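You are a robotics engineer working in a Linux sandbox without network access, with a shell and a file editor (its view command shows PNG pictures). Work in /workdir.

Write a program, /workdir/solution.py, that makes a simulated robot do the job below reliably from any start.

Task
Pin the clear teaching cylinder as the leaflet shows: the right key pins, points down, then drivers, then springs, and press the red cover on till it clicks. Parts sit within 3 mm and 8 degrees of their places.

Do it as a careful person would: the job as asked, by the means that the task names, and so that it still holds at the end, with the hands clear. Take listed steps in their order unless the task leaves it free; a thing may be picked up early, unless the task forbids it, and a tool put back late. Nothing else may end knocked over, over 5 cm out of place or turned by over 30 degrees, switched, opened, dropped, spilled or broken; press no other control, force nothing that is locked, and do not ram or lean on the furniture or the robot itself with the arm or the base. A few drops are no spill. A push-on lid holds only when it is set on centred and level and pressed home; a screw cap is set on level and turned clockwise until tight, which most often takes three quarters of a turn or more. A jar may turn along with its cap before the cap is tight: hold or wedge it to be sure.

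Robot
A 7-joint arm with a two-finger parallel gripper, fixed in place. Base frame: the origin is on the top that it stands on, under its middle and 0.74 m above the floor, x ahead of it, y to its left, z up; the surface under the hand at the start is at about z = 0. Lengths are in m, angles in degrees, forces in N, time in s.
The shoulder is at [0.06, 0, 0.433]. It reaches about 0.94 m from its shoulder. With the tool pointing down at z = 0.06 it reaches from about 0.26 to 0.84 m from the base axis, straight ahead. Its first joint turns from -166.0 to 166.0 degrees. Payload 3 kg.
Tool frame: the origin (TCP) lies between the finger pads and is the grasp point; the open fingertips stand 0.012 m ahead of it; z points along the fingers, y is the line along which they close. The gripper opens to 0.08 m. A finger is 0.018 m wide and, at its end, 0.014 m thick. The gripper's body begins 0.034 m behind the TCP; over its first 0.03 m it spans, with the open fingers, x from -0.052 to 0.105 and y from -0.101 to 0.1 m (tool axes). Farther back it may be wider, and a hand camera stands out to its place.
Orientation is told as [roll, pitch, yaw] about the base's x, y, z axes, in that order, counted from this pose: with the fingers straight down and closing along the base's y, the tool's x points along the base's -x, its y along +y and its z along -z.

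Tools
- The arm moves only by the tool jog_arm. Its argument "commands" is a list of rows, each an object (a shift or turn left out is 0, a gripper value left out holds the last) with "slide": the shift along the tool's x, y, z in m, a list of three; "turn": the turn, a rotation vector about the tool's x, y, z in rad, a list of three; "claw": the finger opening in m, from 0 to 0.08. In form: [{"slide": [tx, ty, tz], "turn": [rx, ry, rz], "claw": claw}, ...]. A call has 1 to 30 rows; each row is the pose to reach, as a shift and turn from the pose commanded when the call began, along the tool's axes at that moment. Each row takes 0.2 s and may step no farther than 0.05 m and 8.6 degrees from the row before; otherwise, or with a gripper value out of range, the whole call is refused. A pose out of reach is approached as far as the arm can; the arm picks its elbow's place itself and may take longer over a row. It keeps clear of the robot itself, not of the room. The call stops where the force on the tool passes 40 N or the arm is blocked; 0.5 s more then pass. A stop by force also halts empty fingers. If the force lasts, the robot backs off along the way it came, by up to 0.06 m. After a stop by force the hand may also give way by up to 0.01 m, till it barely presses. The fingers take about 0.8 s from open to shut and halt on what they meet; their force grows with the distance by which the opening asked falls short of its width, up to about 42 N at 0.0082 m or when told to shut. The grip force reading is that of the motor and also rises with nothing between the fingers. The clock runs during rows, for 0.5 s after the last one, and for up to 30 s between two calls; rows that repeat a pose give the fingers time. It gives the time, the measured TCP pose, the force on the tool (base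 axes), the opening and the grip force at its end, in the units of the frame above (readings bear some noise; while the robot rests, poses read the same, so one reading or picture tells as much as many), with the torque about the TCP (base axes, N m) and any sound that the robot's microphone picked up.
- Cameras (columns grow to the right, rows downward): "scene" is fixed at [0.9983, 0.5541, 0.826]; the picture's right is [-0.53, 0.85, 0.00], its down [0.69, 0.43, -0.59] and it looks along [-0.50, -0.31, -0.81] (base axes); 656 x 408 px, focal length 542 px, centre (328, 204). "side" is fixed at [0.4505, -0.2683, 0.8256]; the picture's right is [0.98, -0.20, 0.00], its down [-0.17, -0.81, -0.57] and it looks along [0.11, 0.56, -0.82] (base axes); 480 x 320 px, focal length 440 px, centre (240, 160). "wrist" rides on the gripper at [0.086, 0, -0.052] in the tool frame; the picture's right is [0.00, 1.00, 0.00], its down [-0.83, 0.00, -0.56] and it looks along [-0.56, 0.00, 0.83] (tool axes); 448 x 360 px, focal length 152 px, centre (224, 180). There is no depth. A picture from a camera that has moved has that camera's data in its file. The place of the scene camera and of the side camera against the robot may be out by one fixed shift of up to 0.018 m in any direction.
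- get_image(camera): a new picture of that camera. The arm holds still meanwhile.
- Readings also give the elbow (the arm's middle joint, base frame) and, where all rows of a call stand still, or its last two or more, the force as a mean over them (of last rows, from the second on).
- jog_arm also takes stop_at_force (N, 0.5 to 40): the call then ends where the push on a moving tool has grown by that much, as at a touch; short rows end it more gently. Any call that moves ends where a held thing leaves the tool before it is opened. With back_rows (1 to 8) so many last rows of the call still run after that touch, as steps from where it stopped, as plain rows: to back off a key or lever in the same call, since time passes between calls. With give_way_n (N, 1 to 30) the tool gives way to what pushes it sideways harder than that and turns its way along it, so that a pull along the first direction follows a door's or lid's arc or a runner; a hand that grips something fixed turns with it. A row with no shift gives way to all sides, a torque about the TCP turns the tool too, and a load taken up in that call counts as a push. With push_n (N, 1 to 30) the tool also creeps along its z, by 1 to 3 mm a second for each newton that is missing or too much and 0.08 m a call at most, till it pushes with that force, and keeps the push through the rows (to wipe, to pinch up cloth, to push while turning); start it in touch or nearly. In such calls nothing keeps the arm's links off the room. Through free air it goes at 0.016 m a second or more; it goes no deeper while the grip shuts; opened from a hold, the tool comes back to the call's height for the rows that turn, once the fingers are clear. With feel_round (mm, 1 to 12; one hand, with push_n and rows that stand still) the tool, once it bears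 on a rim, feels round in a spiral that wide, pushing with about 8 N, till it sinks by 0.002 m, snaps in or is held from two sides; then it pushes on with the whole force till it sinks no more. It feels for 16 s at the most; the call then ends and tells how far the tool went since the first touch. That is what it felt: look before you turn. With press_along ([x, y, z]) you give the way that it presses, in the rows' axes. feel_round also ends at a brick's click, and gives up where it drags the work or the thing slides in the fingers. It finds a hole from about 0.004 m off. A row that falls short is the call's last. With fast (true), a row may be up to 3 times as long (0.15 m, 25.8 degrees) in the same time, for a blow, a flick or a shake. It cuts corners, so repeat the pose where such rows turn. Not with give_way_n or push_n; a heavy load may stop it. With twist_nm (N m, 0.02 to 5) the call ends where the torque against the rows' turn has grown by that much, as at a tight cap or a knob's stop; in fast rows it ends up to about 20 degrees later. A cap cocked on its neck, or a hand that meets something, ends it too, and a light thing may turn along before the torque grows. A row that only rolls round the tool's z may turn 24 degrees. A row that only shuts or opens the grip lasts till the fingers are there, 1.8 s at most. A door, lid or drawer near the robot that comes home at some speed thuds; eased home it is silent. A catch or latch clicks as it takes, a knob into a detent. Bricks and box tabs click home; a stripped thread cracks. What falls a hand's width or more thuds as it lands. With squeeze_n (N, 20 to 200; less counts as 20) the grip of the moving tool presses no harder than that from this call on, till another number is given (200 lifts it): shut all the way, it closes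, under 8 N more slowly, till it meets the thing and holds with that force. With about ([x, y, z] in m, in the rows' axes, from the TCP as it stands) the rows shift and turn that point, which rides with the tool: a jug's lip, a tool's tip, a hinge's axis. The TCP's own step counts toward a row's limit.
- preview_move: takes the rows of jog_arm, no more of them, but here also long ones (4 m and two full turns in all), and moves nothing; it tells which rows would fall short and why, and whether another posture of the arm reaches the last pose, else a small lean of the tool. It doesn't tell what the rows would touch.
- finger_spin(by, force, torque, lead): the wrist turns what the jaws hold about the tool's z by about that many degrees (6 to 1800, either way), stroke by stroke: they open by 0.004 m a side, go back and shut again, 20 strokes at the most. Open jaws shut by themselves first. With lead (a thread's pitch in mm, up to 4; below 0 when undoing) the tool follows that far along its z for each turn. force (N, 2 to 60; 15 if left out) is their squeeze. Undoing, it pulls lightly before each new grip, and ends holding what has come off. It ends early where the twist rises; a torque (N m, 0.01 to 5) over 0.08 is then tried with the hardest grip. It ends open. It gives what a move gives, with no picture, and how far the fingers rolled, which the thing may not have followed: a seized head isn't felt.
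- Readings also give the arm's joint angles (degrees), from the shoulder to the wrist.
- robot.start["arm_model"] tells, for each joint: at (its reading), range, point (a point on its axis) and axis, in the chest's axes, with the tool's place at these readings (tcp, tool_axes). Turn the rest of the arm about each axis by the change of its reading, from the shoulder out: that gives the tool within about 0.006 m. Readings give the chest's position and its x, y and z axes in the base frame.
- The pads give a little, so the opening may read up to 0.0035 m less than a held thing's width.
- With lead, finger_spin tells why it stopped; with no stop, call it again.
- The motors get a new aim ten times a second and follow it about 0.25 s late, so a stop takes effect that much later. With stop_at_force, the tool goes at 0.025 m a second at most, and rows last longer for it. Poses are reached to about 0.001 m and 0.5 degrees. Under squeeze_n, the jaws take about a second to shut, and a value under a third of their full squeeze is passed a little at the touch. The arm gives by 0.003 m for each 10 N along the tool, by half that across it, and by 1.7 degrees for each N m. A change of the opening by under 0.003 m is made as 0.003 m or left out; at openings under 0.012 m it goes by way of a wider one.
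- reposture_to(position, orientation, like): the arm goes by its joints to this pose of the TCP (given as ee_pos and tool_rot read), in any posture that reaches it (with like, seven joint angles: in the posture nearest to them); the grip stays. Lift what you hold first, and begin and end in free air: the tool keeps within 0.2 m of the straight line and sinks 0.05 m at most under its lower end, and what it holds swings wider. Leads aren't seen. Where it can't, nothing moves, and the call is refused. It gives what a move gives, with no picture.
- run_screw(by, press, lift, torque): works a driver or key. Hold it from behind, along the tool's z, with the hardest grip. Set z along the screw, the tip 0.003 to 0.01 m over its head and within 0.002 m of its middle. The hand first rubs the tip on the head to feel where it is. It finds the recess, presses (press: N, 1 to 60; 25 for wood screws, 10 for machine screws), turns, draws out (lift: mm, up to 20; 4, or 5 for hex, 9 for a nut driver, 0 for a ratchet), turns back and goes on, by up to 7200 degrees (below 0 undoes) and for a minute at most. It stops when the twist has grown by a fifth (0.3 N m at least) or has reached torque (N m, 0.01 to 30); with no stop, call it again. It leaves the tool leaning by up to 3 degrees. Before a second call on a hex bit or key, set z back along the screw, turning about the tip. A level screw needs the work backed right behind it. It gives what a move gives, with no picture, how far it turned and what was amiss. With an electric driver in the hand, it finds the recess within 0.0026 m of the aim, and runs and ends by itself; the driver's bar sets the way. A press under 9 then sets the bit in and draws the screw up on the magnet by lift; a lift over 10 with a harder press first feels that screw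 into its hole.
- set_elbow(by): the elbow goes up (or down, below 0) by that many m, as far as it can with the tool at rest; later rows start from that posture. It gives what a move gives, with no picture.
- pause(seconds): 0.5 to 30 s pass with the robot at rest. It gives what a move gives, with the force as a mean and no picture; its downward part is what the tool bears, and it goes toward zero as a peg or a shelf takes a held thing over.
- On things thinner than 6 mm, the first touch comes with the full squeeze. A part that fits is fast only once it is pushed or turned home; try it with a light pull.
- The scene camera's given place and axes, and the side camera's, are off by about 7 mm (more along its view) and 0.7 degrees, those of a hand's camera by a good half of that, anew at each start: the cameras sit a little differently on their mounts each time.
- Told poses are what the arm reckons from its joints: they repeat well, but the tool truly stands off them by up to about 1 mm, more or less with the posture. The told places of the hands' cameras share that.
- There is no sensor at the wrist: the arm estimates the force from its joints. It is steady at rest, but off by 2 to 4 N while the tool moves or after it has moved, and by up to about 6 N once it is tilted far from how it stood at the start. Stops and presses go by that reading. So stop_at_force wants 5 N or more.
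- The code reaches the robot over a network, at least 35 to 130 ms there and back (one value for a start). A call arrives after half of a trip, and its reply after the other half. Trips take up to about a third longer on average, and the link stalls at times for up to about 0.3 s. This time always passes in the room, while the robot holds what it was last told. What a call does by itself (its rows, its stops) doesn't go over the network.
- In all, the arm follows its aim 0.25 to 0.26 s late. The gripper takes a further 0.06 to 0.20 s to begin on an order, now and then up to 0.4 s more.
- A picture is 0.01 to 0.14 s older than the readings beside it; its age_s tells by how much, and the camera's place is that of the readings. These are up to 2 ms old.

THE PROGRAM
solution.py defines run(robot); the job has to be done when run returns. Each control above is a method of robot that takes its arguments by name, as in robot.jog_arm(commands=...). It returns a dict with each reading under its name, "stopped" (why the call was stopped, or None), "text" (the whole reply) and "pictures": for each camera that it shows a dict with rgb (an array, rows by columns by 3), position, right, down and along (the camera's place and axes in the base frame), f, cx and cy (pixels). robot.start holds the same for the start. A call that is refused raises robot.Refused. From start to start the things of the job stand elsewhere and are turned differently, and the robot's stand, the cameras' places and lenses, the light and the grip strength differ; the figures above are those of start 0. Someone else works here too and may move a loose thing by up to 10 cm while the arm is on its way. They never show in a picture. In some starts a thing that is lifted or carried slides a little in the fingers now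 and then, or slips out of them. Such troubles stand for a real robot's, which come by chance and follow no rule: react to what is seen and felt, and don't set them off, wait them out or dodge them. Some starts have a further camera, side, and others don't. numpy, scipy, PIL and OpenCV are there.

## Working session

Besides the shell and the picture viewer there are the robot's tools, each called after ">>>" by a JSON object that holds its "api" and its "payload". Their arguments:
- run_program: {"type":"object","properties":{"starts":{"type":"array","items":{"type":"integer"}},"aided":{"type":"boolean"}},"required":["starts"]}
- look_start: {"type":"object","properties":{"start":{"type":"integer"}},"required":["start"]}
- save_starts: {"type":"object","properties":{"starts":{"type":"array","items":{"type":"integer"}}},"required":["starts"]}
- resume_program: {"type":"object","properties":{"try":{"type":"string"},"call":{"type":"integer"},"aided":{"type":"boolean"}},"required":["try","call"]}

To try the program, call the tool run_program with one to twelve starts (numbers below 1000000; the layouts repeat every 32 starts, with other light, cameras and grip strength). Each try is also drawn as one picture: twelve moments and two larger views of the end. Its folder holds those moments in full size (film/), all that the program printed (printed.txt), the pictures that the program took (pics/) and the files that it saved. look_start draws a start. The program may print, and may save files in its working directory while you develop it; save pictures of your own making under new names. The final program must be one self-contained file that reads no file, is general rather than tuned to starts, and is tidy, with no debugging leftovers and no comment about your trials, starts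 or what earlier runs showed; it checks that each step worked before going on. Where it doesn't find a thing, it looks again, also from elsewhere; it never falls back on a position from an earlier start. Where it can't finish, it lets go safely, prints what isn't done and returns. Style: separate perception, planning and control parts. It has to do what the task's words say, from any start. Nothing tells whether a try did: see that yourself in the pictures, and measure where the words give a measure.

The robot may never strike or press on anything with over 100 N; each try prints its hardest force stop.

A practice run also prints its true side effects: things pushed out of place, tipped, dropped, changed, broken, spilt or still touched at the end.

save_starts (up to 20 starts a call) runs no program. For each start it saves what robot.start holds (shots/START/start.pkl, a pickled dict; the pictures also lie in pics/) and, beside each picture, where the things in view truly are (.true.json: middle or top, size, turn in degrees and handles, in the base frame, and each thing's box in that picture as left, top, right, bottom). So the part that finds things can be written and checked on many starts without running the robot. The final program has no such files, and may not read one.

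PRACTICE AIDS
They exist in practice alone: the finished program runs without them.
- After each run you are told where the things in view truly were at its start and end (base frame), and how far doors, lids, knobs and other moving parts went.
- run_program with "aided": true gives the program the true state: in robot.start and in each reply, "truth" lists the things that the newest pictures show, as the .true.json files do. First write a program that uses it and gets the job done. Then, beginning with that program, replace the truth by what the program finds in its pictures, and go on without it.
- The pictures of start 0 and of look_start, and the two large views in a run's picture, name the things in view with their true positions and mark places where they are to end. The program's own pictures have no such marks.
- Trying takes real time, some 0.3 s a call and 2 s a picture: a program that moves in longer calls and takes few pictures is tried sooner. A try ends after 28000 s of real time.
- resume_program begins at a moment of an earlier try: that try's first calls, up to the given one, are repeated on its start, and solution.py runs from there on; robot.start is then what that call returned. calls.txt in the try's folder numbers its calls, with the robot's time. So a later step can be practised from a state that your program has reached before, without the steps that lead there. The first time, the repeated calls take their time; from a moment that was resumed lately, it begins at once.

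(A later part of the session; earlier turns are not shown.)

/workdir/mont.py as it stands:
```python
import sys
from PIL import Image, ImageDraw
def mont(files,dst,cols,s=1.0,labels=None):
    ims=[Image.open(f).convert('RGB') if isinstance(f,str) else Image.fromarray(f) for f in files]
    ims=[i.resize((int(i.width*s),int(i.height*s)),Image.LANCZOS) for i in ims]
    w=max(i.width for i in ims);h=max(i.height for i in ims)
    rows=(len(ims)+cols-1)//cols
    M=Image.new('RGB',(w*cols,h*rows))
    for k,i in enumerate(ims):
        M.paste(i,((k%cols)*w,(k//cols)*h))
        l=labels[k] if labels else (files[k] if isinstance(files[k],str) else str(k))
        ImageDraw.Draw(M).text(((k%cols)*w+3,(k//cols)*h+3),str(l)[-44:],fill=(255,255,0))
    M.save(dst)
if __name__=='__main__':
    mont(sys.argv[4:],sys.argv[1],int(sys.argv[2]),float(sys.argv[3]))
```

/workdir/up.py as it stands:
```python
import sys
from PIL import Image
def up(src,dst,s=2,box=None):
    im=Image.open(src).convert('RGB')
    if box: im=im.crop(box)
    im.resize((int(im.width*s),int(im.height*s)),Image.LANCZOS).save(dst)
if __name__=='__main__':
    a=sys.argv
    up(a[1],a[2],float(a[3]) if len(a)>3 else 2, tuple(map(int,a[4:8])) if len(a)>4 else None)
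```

View /workdir/v/a.png

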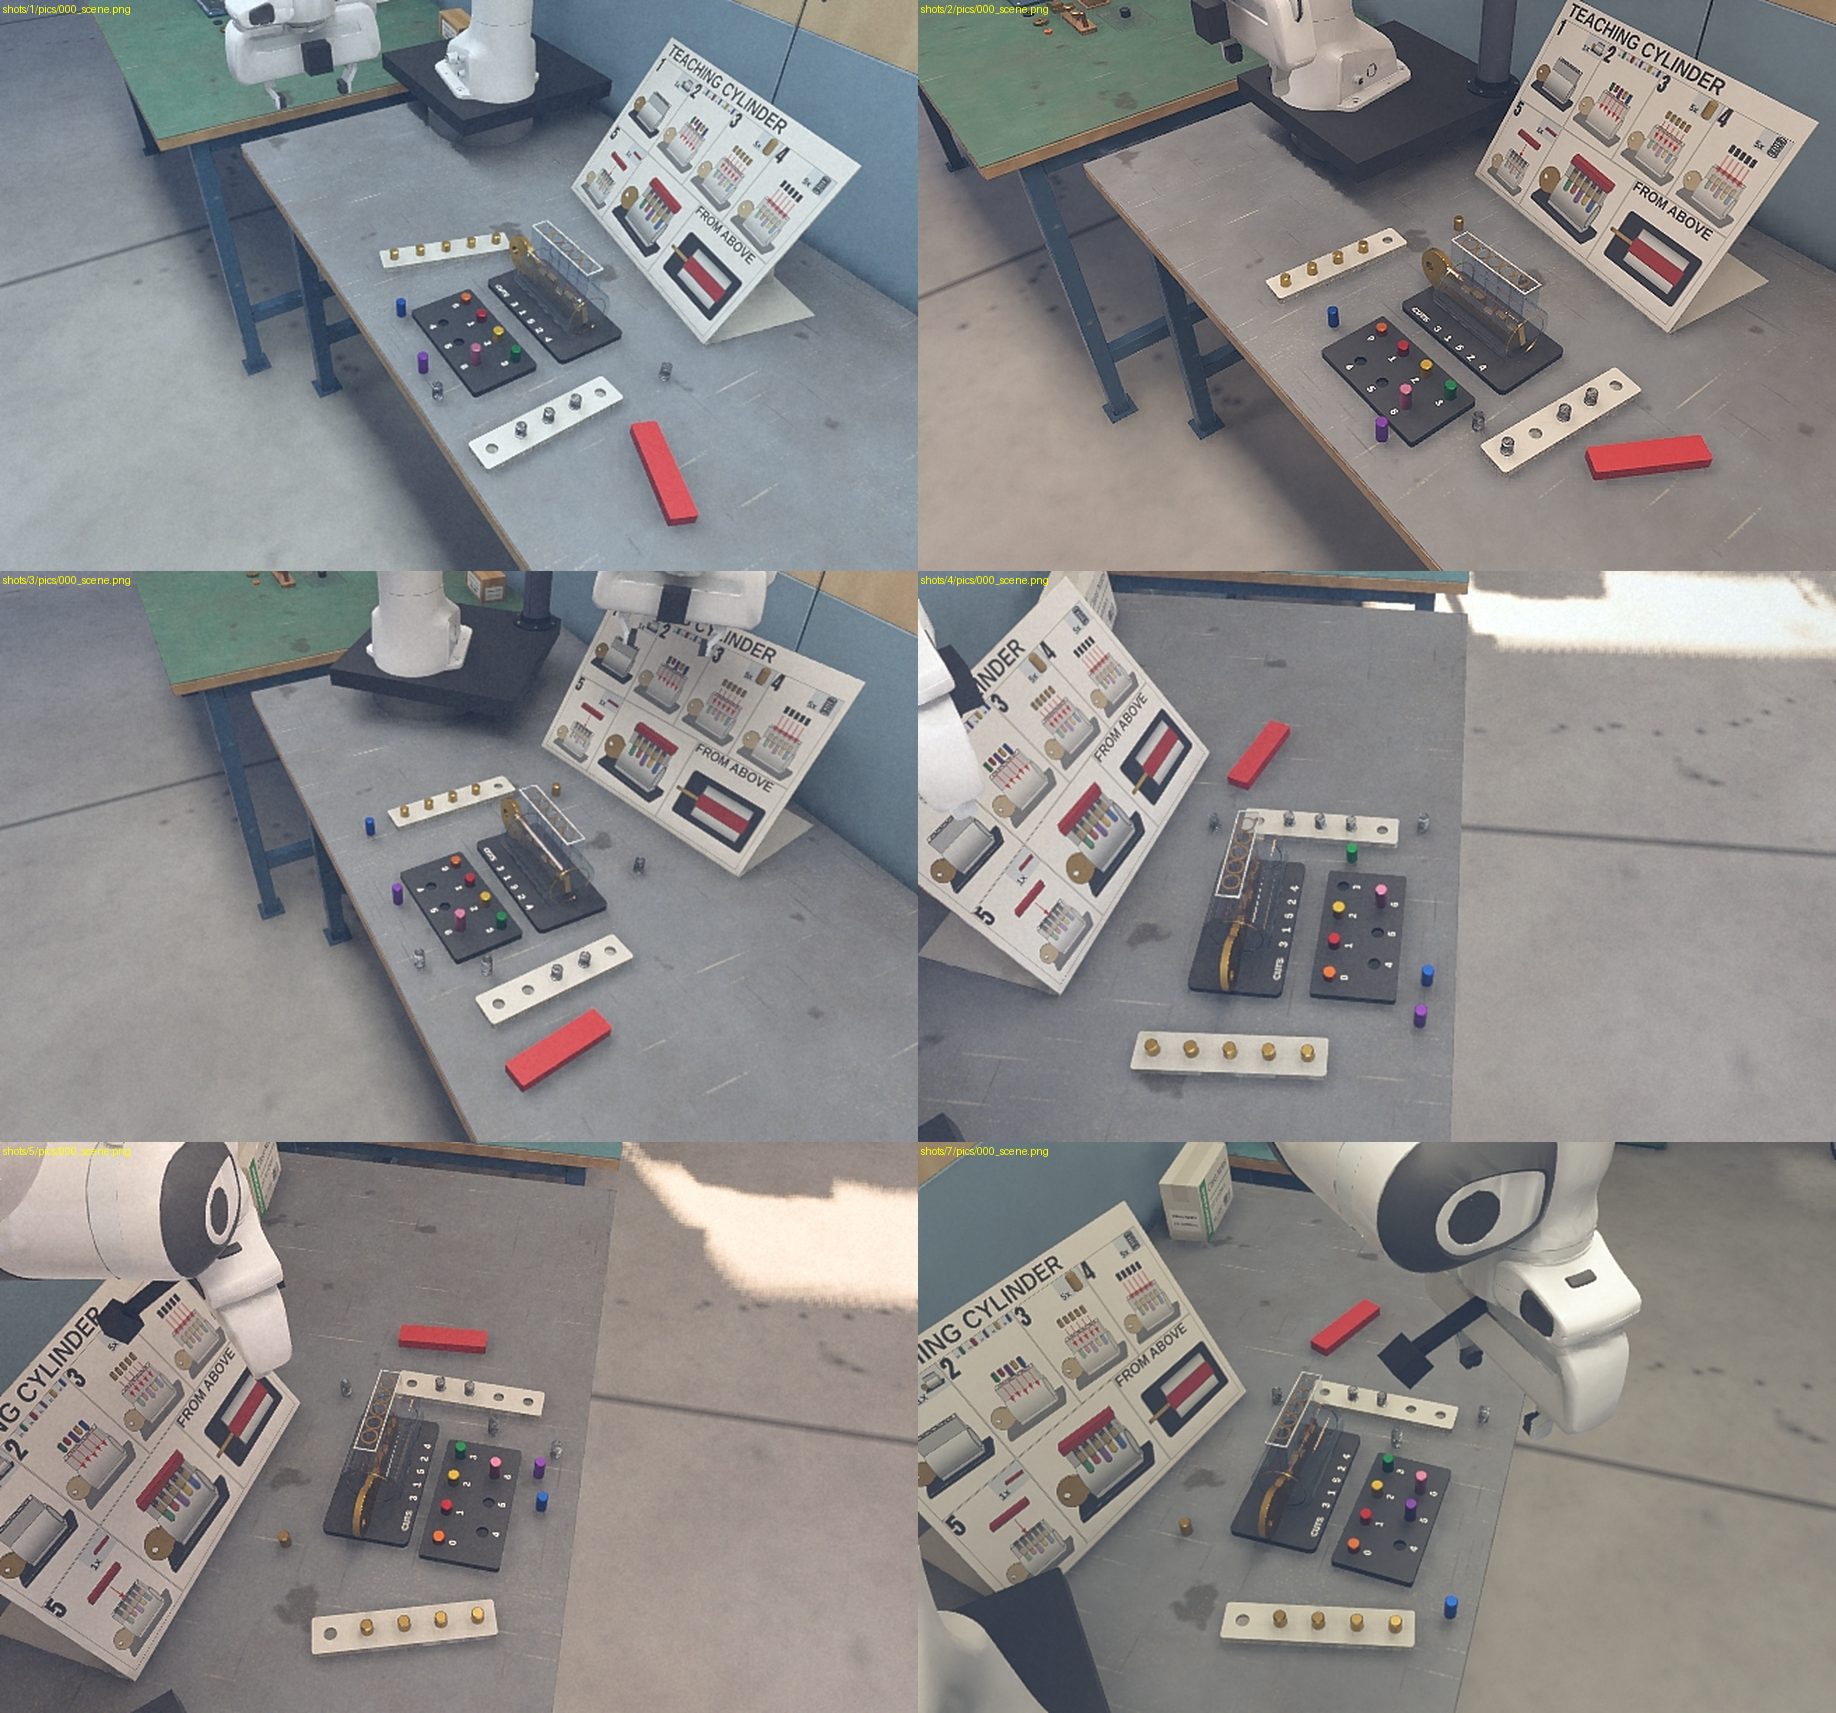

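View /workdir/v/b.png

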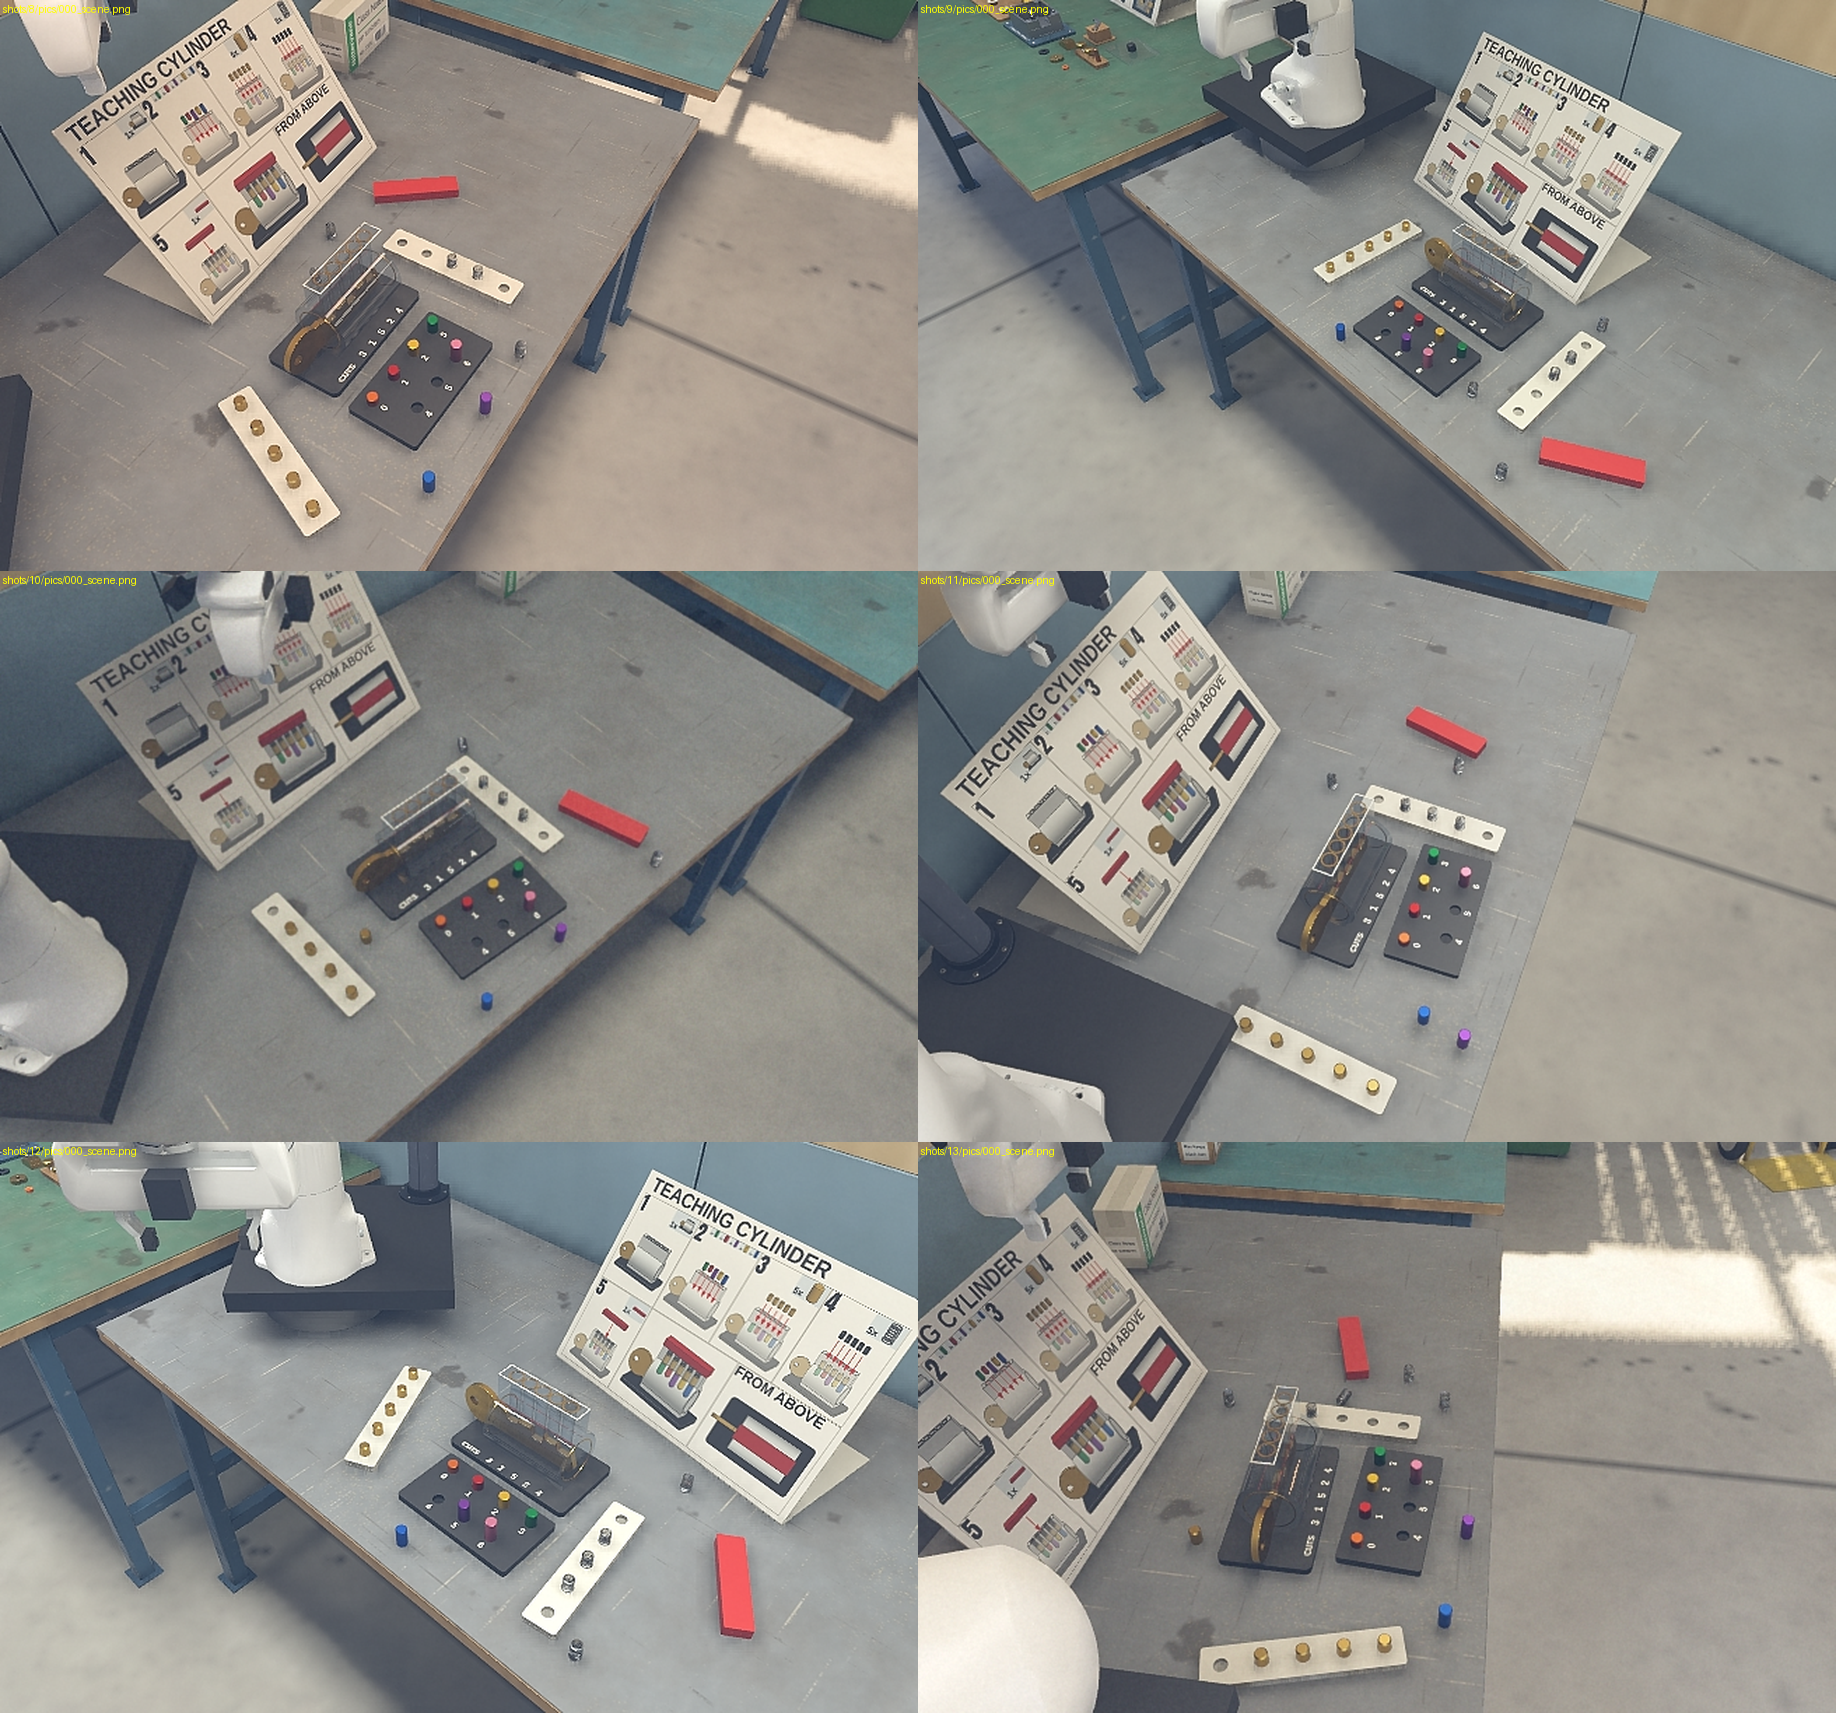

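```bash
cd /workdir; cat > tab.py <<'E'
import json,glob,pickle,os,sys
import numpy as np
for s in sorted(map(int,os.listdir('shots'))):
    if len(sys.argv)>1 and str(s) not in sys.argv[1:]: continue
    if not os.path.exists(f'shots/{s}/start.pkl'): continue
    d=pickle.load(open(f'shots/{s}/start.pkl','rb'))
    T={}
    for f in glob.glob(f'shots/{s}/pics/*.true.json'):
        for t in json.load(open(f))['things']:
            T[(t['name'],tuple(t['centre']))]=t
    z=min(t['foot_top_z'][0] for t in T.values())
    print(s,'ee',d['ee_pos'],d['tool_rot'],'z',z,'n',len(T),list(d['pictures']),'fw',d['pictures']['wrist']['f'],d['pictures']['wrist']['rgb'].shape,'fs',d['pictures']['scene']['f'],d['pictures']['scene']['rgb'].shape, 'gap',d['finger_gap'])
    r=[np.hypot(*t['centre'][:2]) for t in T.values()]
    g=[t for t in T.values() if t['name']=='red key pin'][0]
    print('    r %.2f..%.2f'%(min(r),max(r)),'red',g['centre'],g['yaw'],[ (t['name'],t['tilt'],t['foot_top_z']) for t in T.values() if t['tilt']>1], set(t['name'] for t in T.values())-{'red key pin','green key pin','blue key pin','yellow key pin','purple key pin','pin spring','brass driver pin','red spring cover'})
E
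python3 tab.py
```

```text
0 ee [0.5069, 0.2375, 0.3048] [0.0, 0.0, 0.0] z 0.0 n 16 ['scene', 'wrist', 'side'] fw 152.4 (360, 448, 3) fs 542.4 (408, 656, 3) gap 0.08
    r 0.34..0.82 red [0.496, 0.251, 0.015] 45.0 [] set()
1 ee [0.2616, -0.4406, 0.2772] [0.0, 0.0, 0.1] z 0.0 n 16 ['scene', 'wrist', 'side'] fw 152.4 (360, 448, 3) fs 499.9 (408, 656, 3) gap 0.08
    r 0.43..0.89 red [0.528, -0.323, 0.015] 0.0 [] set()
2 ee [0.3339, 0.299, 0.3473] [0.0, 0.0, -0.1] z 0.0 n 16 ['scene', 'wrist', 'side'] fw 152.4 (360, 448, 3) fs 560.5 (408, 656, 3) gap 0.0799
    r 0.33..0.78 red [0.273, 0.478, 0.015] 90.0 [] set()
3 ee [0.2748, 0.4475, 0.3069] [0.0, 0.0, 0.0] z 0.0 n 16 ['scene', 'wrist', 'side'] fw 152.4 (360, 448, 3) fs 501.7 (408, 656, 3) gap 0.0801
    r 0.35..0.83 red [0.495, 0.26, 0.015] 47.0 [] set()
4 ee [0.2935, 0.3159, 0.3728] [0.0, 0.0, 0.0] z 0.0 n 16 ['scene', 'wrist', 'side'] fw 152.4 (360, 448, 3) fs 560.5 (408, 656, 3) gap 0.08
    r 0.39..0.86 red [0.566, 0.18, 0.015] 45.0 [] set()
5 ee [0.3497, 0.4029, 0.3161] [0.0, 0.0, 0.0] z 0.0 n 16 ['scene', 'wrist', 'side'] fw 152.4 (360, 448, 3) fs 560.5 (408, 656, 3) gap 0.08
    r 0.40..0.86 red [0.509, 0.286, 0.015] 44.0 [] set()
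7 ee [0.5247, 0.0159, 0.3461] [0.0, -0.1, 0.0] z 0.0 n 16 ['scene', 'wrist', 'side'] fw 152.4 (360, 448, 3) fs 558.9 (408, 656, 3) gap 0.0801
    r 0.35..0.82 red [0.481, 0.175, 0.015] 43.0 [] set()
8 ee [0.3109, 0.3712, 0.381] [0.0, 0.0, 0.0] z 0.0 n 16 ['scene', 'wrist', 'side'] fw 152.4 (360, 448, 3) fs 535.5 (408, 656, 3) gap 0.0799
    r 0.41..0.83 red [0.552, 0.177, 0.015] 43.0 [] set()
9 ee [0.2851, -0.2603, 0.377] [0.0, 0.0, 0.2] z 0.0 n 16 ['scene', 'wrist', 'side'] fw 152.4 (360, 448, 3) fs 494.8 (408, 656, 3) gap 0.0801
    r 0.36..0.89 red [0.528, -0.223, 0.015] 0.0 [] set()
10 ee [0.2706, 0.3623, 0.3025] [0.0, 0.0, 0.1] z -0.002 n 16 ['scene', 'wrist', 'side'] fw 152.4 (360, 448, 3) fs 523.2 (408, 656, 3) gap 0.0799
    r 0.31..0.82 red [0.505, 0.192, 0.015] 41.0 [('pin spring', 90, [-0.002, 0.016])] set()
11 ee [-0.1168, 0.4429, 0.3669] [0.0, 0.0, 0.0] z 0.0 n 16 ['scene', 'wrist', 'side'] fw 152.4 (360, 448, 3) fs 504.7 (408, 656, 3) gap 0.08
    r 0.27..0.81 red [0.265, 0.457, 0.015] 94.0 [] set()
12 ee [0.4736, -0.0336, 0.3823] [0.0, 0.0, 0.0] z 0.0 n 16 ['scene', 'wrist', 'side'] fw 152.4 (360, 448, 3) fs 551.6 (408, 656, 3) gap 0.0802
    r 0.28..0.81 red [0.461, 0.237, 0.015] 45.0 [] set()
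13 ee [-0.0866, 0.5525, 0.3648] [0.0, 0.0, 0.0] z -0.003 n 16 ['scene', 'wrist', 'side'] fw 152.4 (360, 448, 3) fs 550.0 (408, 656, 3) gap 0.0799
    r 0.32..0.83 red [0.219, 0.493, 0.015] 86.0 [('pin spring', 90, [-0.003, 0.017])] set()
14 ee [0.5289, 0.0441, 0.2993] [0.0, 0.0, 0.0] z -0.002 n 16 ['scene', 'wrist', 'side'] fw 152.4 (360, 448, 3) fs 535.4 (408, 656, 3) gap 0.08
    r 0.34..0.80 red [0.507, 0.204, 0.015] 47.0 [('pin spring', 90, [-0.002, 0.016])] set()
15 ee [0.1588, -0.4333, 0.3781] [0.0, 0.0, 0.0] z 0.0 n 16 ['scene', 'wrist', 'side'] fw 152.4 (360, 448, 3) fs 560.5 (408, 656, 3) gap 0.08
    r 0.36..0.81 red [0.478, -0.323, 0.015] 0.0 [] set()
16 ee [0.4694, -0.1206, 0.309] [-0.1, 0.0, 0.0] z -0.002 n 16 ['scene', 'wrist', 'side'] fw 152.4 (360, 448, 3) fs 560.5 (408, 656, 3) gap 0.0801
    r 0.40..0.84 red [0.572, 0.203, 0.015] 46.0 [('pin spring', 90, [-0.002, 0.016])] set()
17 ee [-0.1549, 0.4864, 0.3381] [0.0, 0.0, 0.1] z 0.0 n 16 ['scene', 'wrist', 'side'] fw 152.4 (360, 448, 3) fs 560.5 (408, 656, 3) gap 0.08
    r 0.41..0.82 red [0.305, 0.6, 0.015] -137.0 [] set()
18 ee [0.4799, 0.1103, 0.295] [0.0, 0.0, 0.1] z 0.0 n 16 ['scene', 'wrist', 'side'] fw 152.4 (360, 448, 3) fs 495.3 (408, 656, 3) gap 0.0801
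    r 0.35..0.82 red [0.531, 0.145, 0.015] 45.0 [] set()
19 ee [0.2729, 0.2873, 0.3768] [0.0, 0.0, 0.0] z 0.0 n 16 ['scene', 'wrist', 'side'] fw 152.4 (360, 448, 3) fs 533.4 (408, 656, 3) gap 0.08
    r 0.35..0.83 red [0.485, 0.175, 0.015] 45.0 [] set()
20 ee [0.3443, 0.2142, 0.3705] [0.0, 0.0, 0.0] z -0.002 n 16 ['scene', 'wrist', 'side'] fw 152.4 (360, 448, 3) fs 530.5 (408, 656, 3) gap 0.08
    r 0.33..0.77 red [0.571, 0.271, 0.015] -179.0 [('pin spring', 90, [-0.002, 0.016])] set()
21 ee [0.3652, 0.2954, 0.3671] [0.0, 0.0, 0.0] z 0.0 n 16 ['scene', 'wrist', 'side'] fw 152.4 (360, 448, 3) fs 560.5 (408, 656, 3) gap 0.0801
    r 0.45..0.87 red [0.534, 0.248, 0.015] 45.0 [] set()
38 ee [0.3439, -0.3364, 0.2975] [0.0, 0.0, 0.1] z -0.002 n 16 ['scene', 'wrist', 'side'] fw 152.4 (360, 448, 3) fs 560.5 (408, 656, 3) gap 0.0801
    r 0.32..0.82 red [0.482, -0.211, 0.015] 0.0 [('pin spring', 90, [-0.002, 0.016])] set()
```

```bash
cd /workdir; python3 up.py shots/12/pics/000_scene.png v/a.png 6 390 10 656 290; python3 mont.py v/b.png 3 1.0 shots/{14,15,16,17,18,19,20,21,38}/pics/000_scene.png
```

```text
(no output)
```

View /workdir/v/a.png

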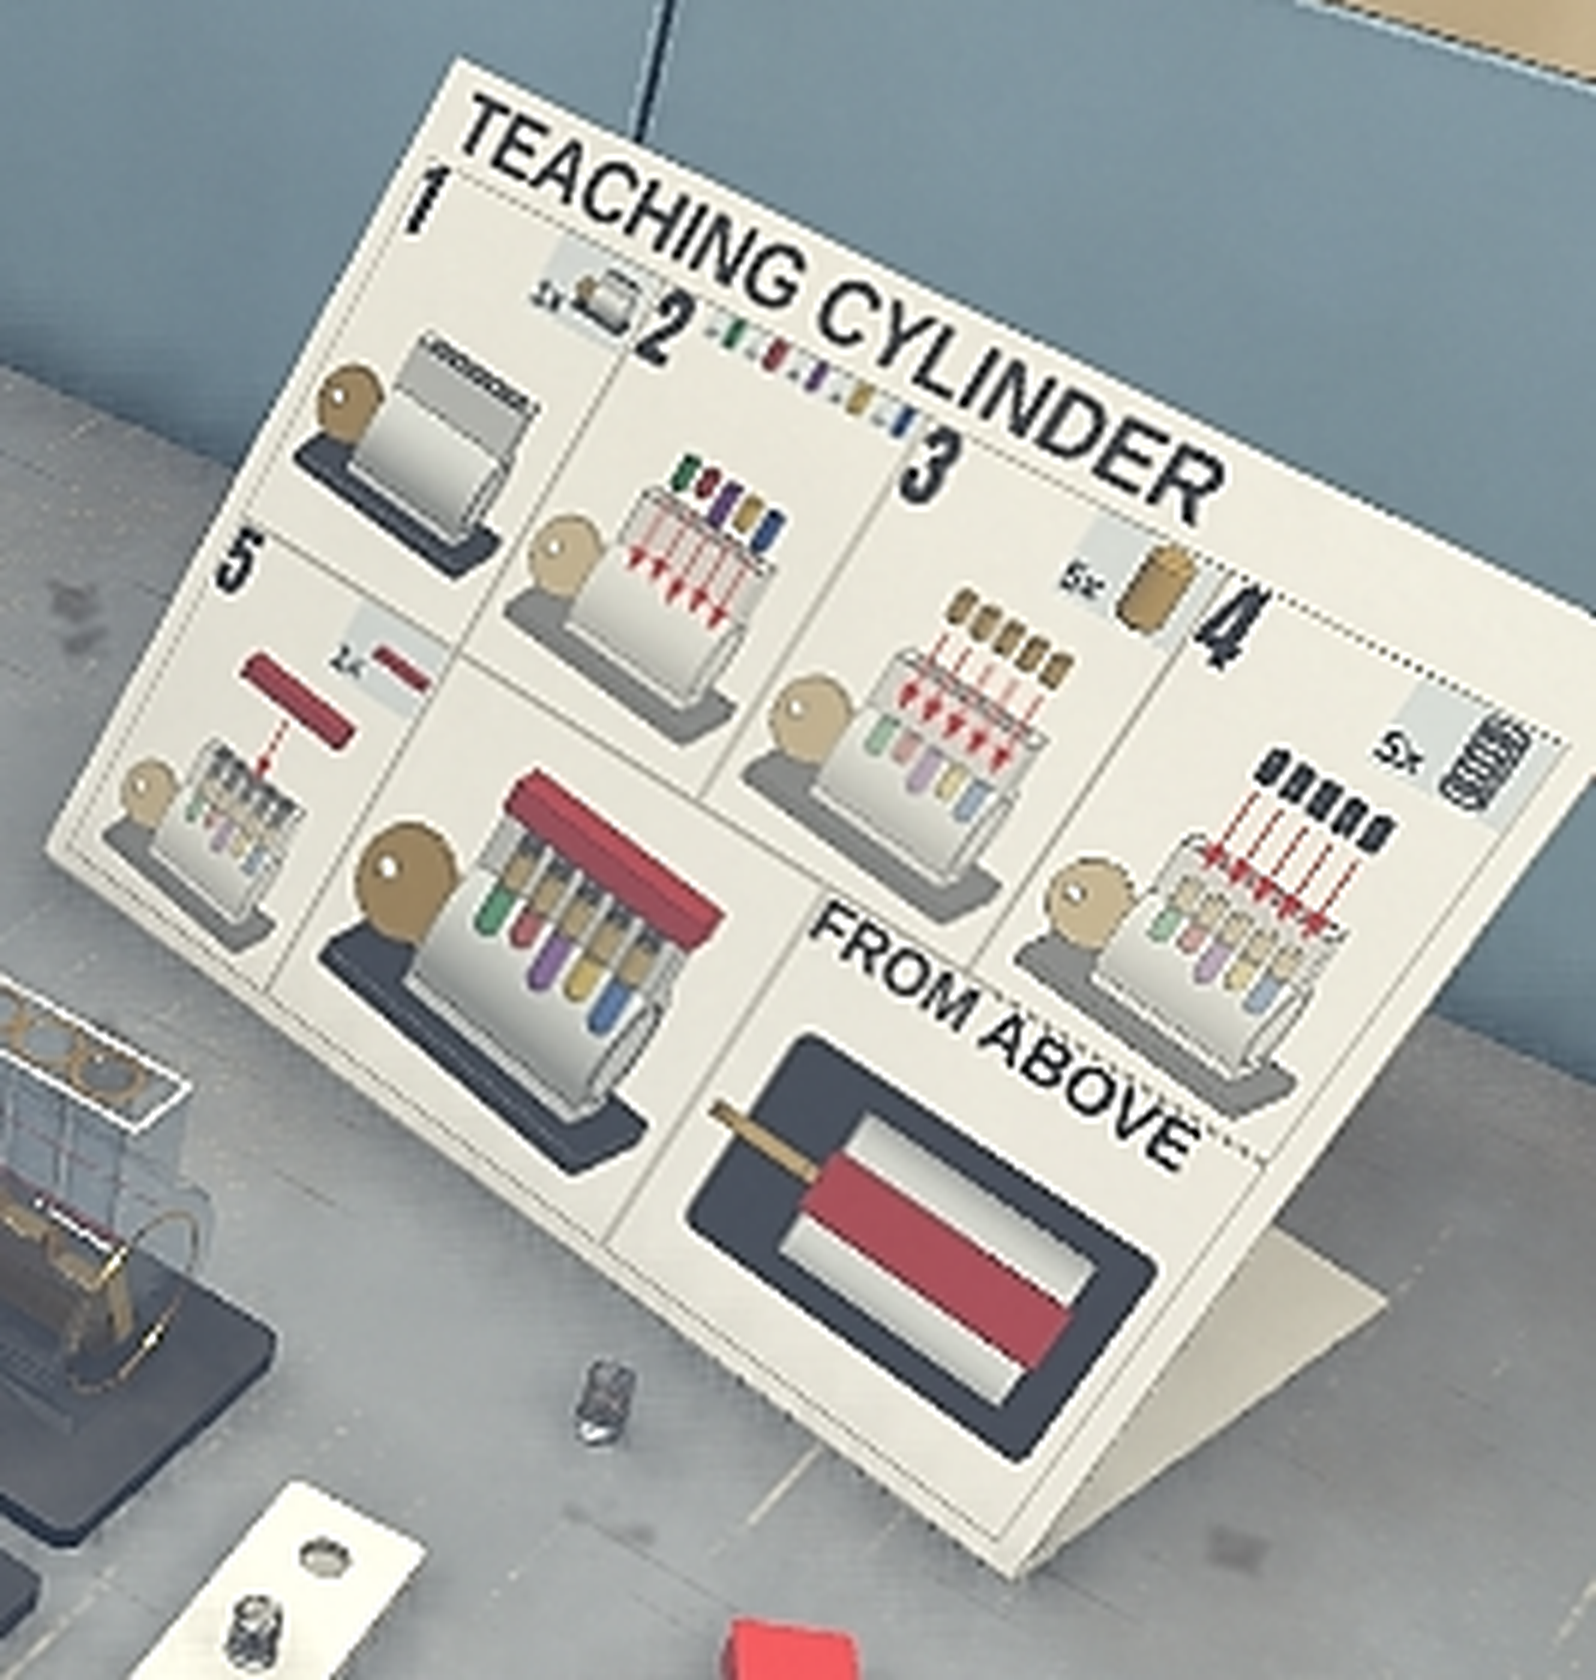

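View /workdir/v/b.png

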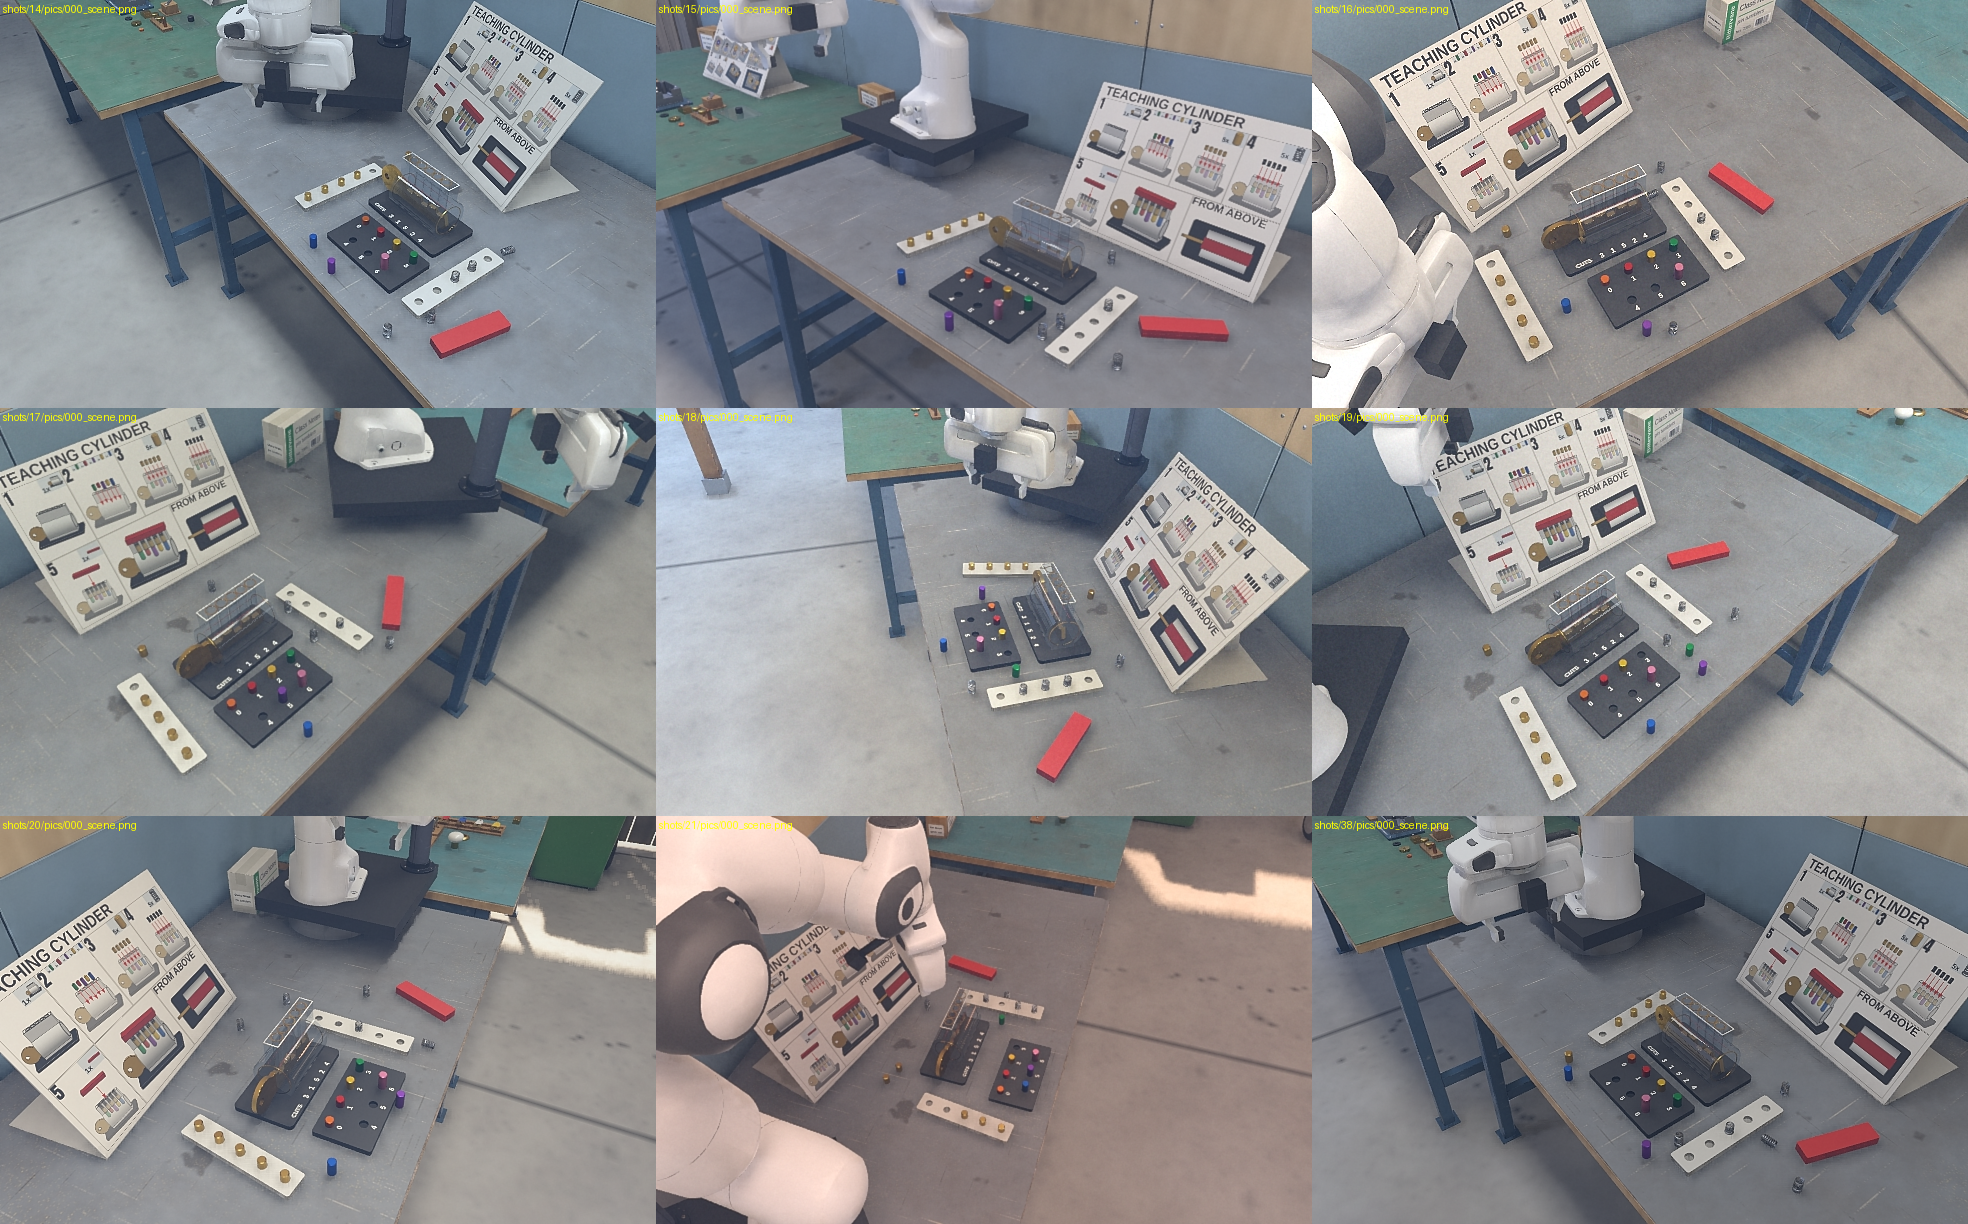

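>>> {"api": "look_start", "payload": {"start": 14}}

```text
time: 0.0
ee_pos: [0.5289, 0.0441, 0.2993]
tool_rot: [0.0, 0.0, 0.0]
force: [0.0, 0.0, 0.0]
ft_torque: [0.0, 0.0, 0.0]
finger_gap: 0.08
gripper_force: 0.2
joint angles: [4.1, -1.3, 1.3, 141.9, 0.0, 39.4, 5.3]
elbow: [0.1349, 0.0069, 0.7511]
chest position: [0.0001, 0.0, 0.4331]
chest axes: [[1.0, 0.0, 0.0], [0.0, 1.0, 0.0], [0.0, 0.0, 1.0]]
pictures: runs/003_start14/pics/000_scene.png, runs/003_start14/pics/000_wrist.png, runs/003_start14/pics/000_side.png
```

```bash
cd /workdir; python3 - <<'E'
import numpy, scipy, cv2, PIL
print(numpy.__version__, scipy.__version__, cv2.__version__, PIL.__version__)
import importlib
for m in ['torch','sklearn','numba','matplotlib','skimage','mujoco']:
    try: importlib.import_module(m); print(m,'ok')
    except Exception as e: print(m,'no')
E
which gcc g++ cc
for s in 0 1 2 14 17; do cat shots/$s/pics/000_wrist.json; echo; done
```

```text
2.3.5 1.16.1 4.12.0 12.3.0
torch no
sklearn no
numba no
matplotlib no
skimage no
mujoco ok
{"position": [0.4211, 0.2381, 0.3572], "right": [0.0004, 1.0, -0.003], "down": [0.8272, 0.0013, 0.5619], "along": [0.5619, -0.0027, -0.8272], "f": 152.4, "cx": 224.0, "cy": 180.0, "age_s": 0.037}
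{"position": [0.1761, -0.4412, 0.3296], "right": [-0.001, 1.0, -0.0001], "down": [0.8268, 0.0008, 0.5625], "along": [0.5625, 0.0004, -0.8268], "f": 152.4, "cx": 224.0, "cy": 180.0, "age_s": 0.03}
{"position": [0.2487, 0.299, 0.3997], "right": [0.0003, 1.0, 0.0005], "down": [0.8277, -0.0006, 0.5612], "along": [0.5612, 0.0003, -0.8277], "f": 152.4, "cx": 224.0, "cy": 180.0, "age_s": 0.04}
{"position": [0.4425, 0.043, 0.3518], "right": [0.0017, 1.0, 0.0019], "down": [0.8258, -0.0025, 0.5638], "along": [0.5638, 0.0006, -0.8258], "f": 152.4, "cx": 224.0, "cy": 180.0, "age_s": 0.091}
{"position": [-0.2404, 0.4864, 0.3907], "right": [-0.0023, 1.0, 0.0022], "down": [0.8266, 0.0006, 0.5627], "along": [0.5627, 0.0032, -0.8266], "f": 152.4, "cx": 224.0, "cy": 180.0, "age_s": 0.037}which: no gcc in (/usr/local/sbin:/usr/local/bin:/usr/sbin:/usr/bin:/sbin:/bin)
which: no g++ in (/usr/local/sbin:/usr/local/bin:/usr/sbin:/usr/bin:/sbin:/bin)
which: no cc in (/usr/local/sbin:/usr/local/bin:/usr/sbin:/usr/bin:/sbin:/bin)
```

```bash
cd /workdir; ls runs runs/*; python3 up.py runs/003_start14/pics/000_scene.png v/a.png 2.5
```

```text
runs:
003_start14

runs/003_start14:
pics
```

View /workdir/v/a.png

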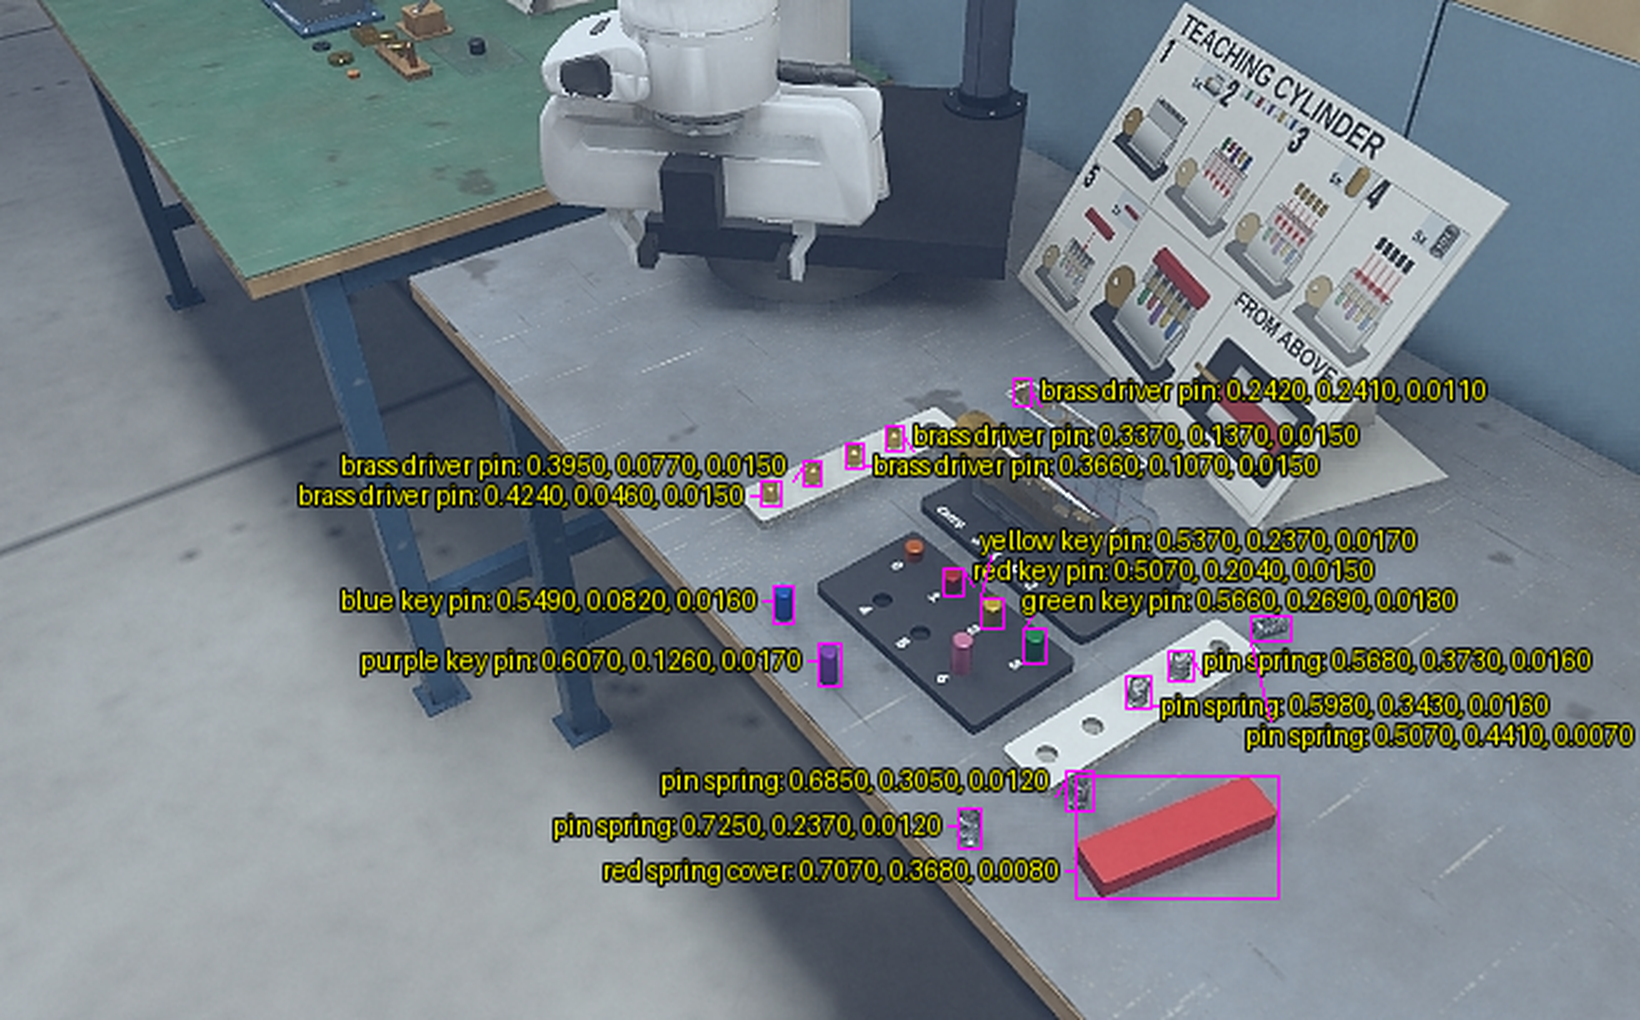

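```bash
cd /workdir; cat > geo.py <<'E'
import numpy as np, pickle, json
def ray(p,u,v):
    d=np.array(p['along'])+np.array(p['right'])*(u-p['cx'])/p['f']+np.array(p['down'])*(v-p['cy'])/p['f']
    return np.array(p['position']),d/np.linalg.norm(d)
def tri(rs):
    A=np.zeros((3,3));b=np.zeros(3)
    for o,d in rs:
        M=np.eye(3)-np.outer(d,d);A+=M;b+=M@o
    return np.linalg.solve(A,b)
def onz(p,u,v,z):
    o,d=ray(p,u,v);return o+d*(z-o[2])/d[2]
def proj(p,X):
    X=np.asarray(X,float)-p['position'];z=X@np.array(p['along'])
    return np.stack([p['cx']+p['f']*(X@np.array(p['right']))/z,p['cy']+p['f']*(X@np.array(p['down']))/z],-1)
E
python3 - <<'E'
from geo import *
np.set_printoptions(precision=3,suppress=True)
P=pickle.load(open('shots/0/start.pkl','rb'))['pictures']
sc=[(962,379),(994,375),(1049,516),(1014,522)]
sd=[(497,393),(468,377),(577,265),(607,280)]
wr=[(842,190),(900,130),(1030,370),(978,400)]
for a,b,c in zip(sc,sd,wr):
    print(tri([ray(P['scene'],a[0]/2.5,a[1]/2.5),ray(P['side'],b[0]/3,b[1]/3),ray(P['wrist'],c[0]/3,c[1]/3)]))
print('leaflet')
print(onz(P['scene'],1078/2.5,345/2.5,0),onz(P['scene'],1370/2.5,782/2.5,0),onz(P['scene'],1605/2.5,692/2.5,0))
for z in (.2,.25,.3): print(onz(P['scene'],1327/2.5,32/2.5,z))
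print('stand',[onz(P['scene'],1015/2.5,185/2.5,z) for z in (0.05,.1)], [onz(P['side'],95/3,590/3,z) for z in (0.05,.1)])
print(tri([ray(P['scene'],1015/2.5,185/2.5),ray(P['side'],113/3,610/3)]))
E
```

```text
[0.413 0.307 0.119]
[0.395 0.325 0.119]
[0.484 0.413 0.12 ]
[0.501 0.396 0.118]
leaflet
[ 0.236  0.328 -0.   ] [0.487 0.66  0.   ] [ 0.336  0.774 -0.   ]
[0.025 0.402 0.2  ]
[0.103 0.414 0.25 ]
[0.181 0.427 0.3  ]
stand [array([0.143, 0.215, 0.05 ]), array([0.198, 0.237, 0.1  ])] [array([0.127, 0.252, 0.05 ]), array([0.148, 0.219, 0.1  ])]
[0.15  0.221 0.063]
```

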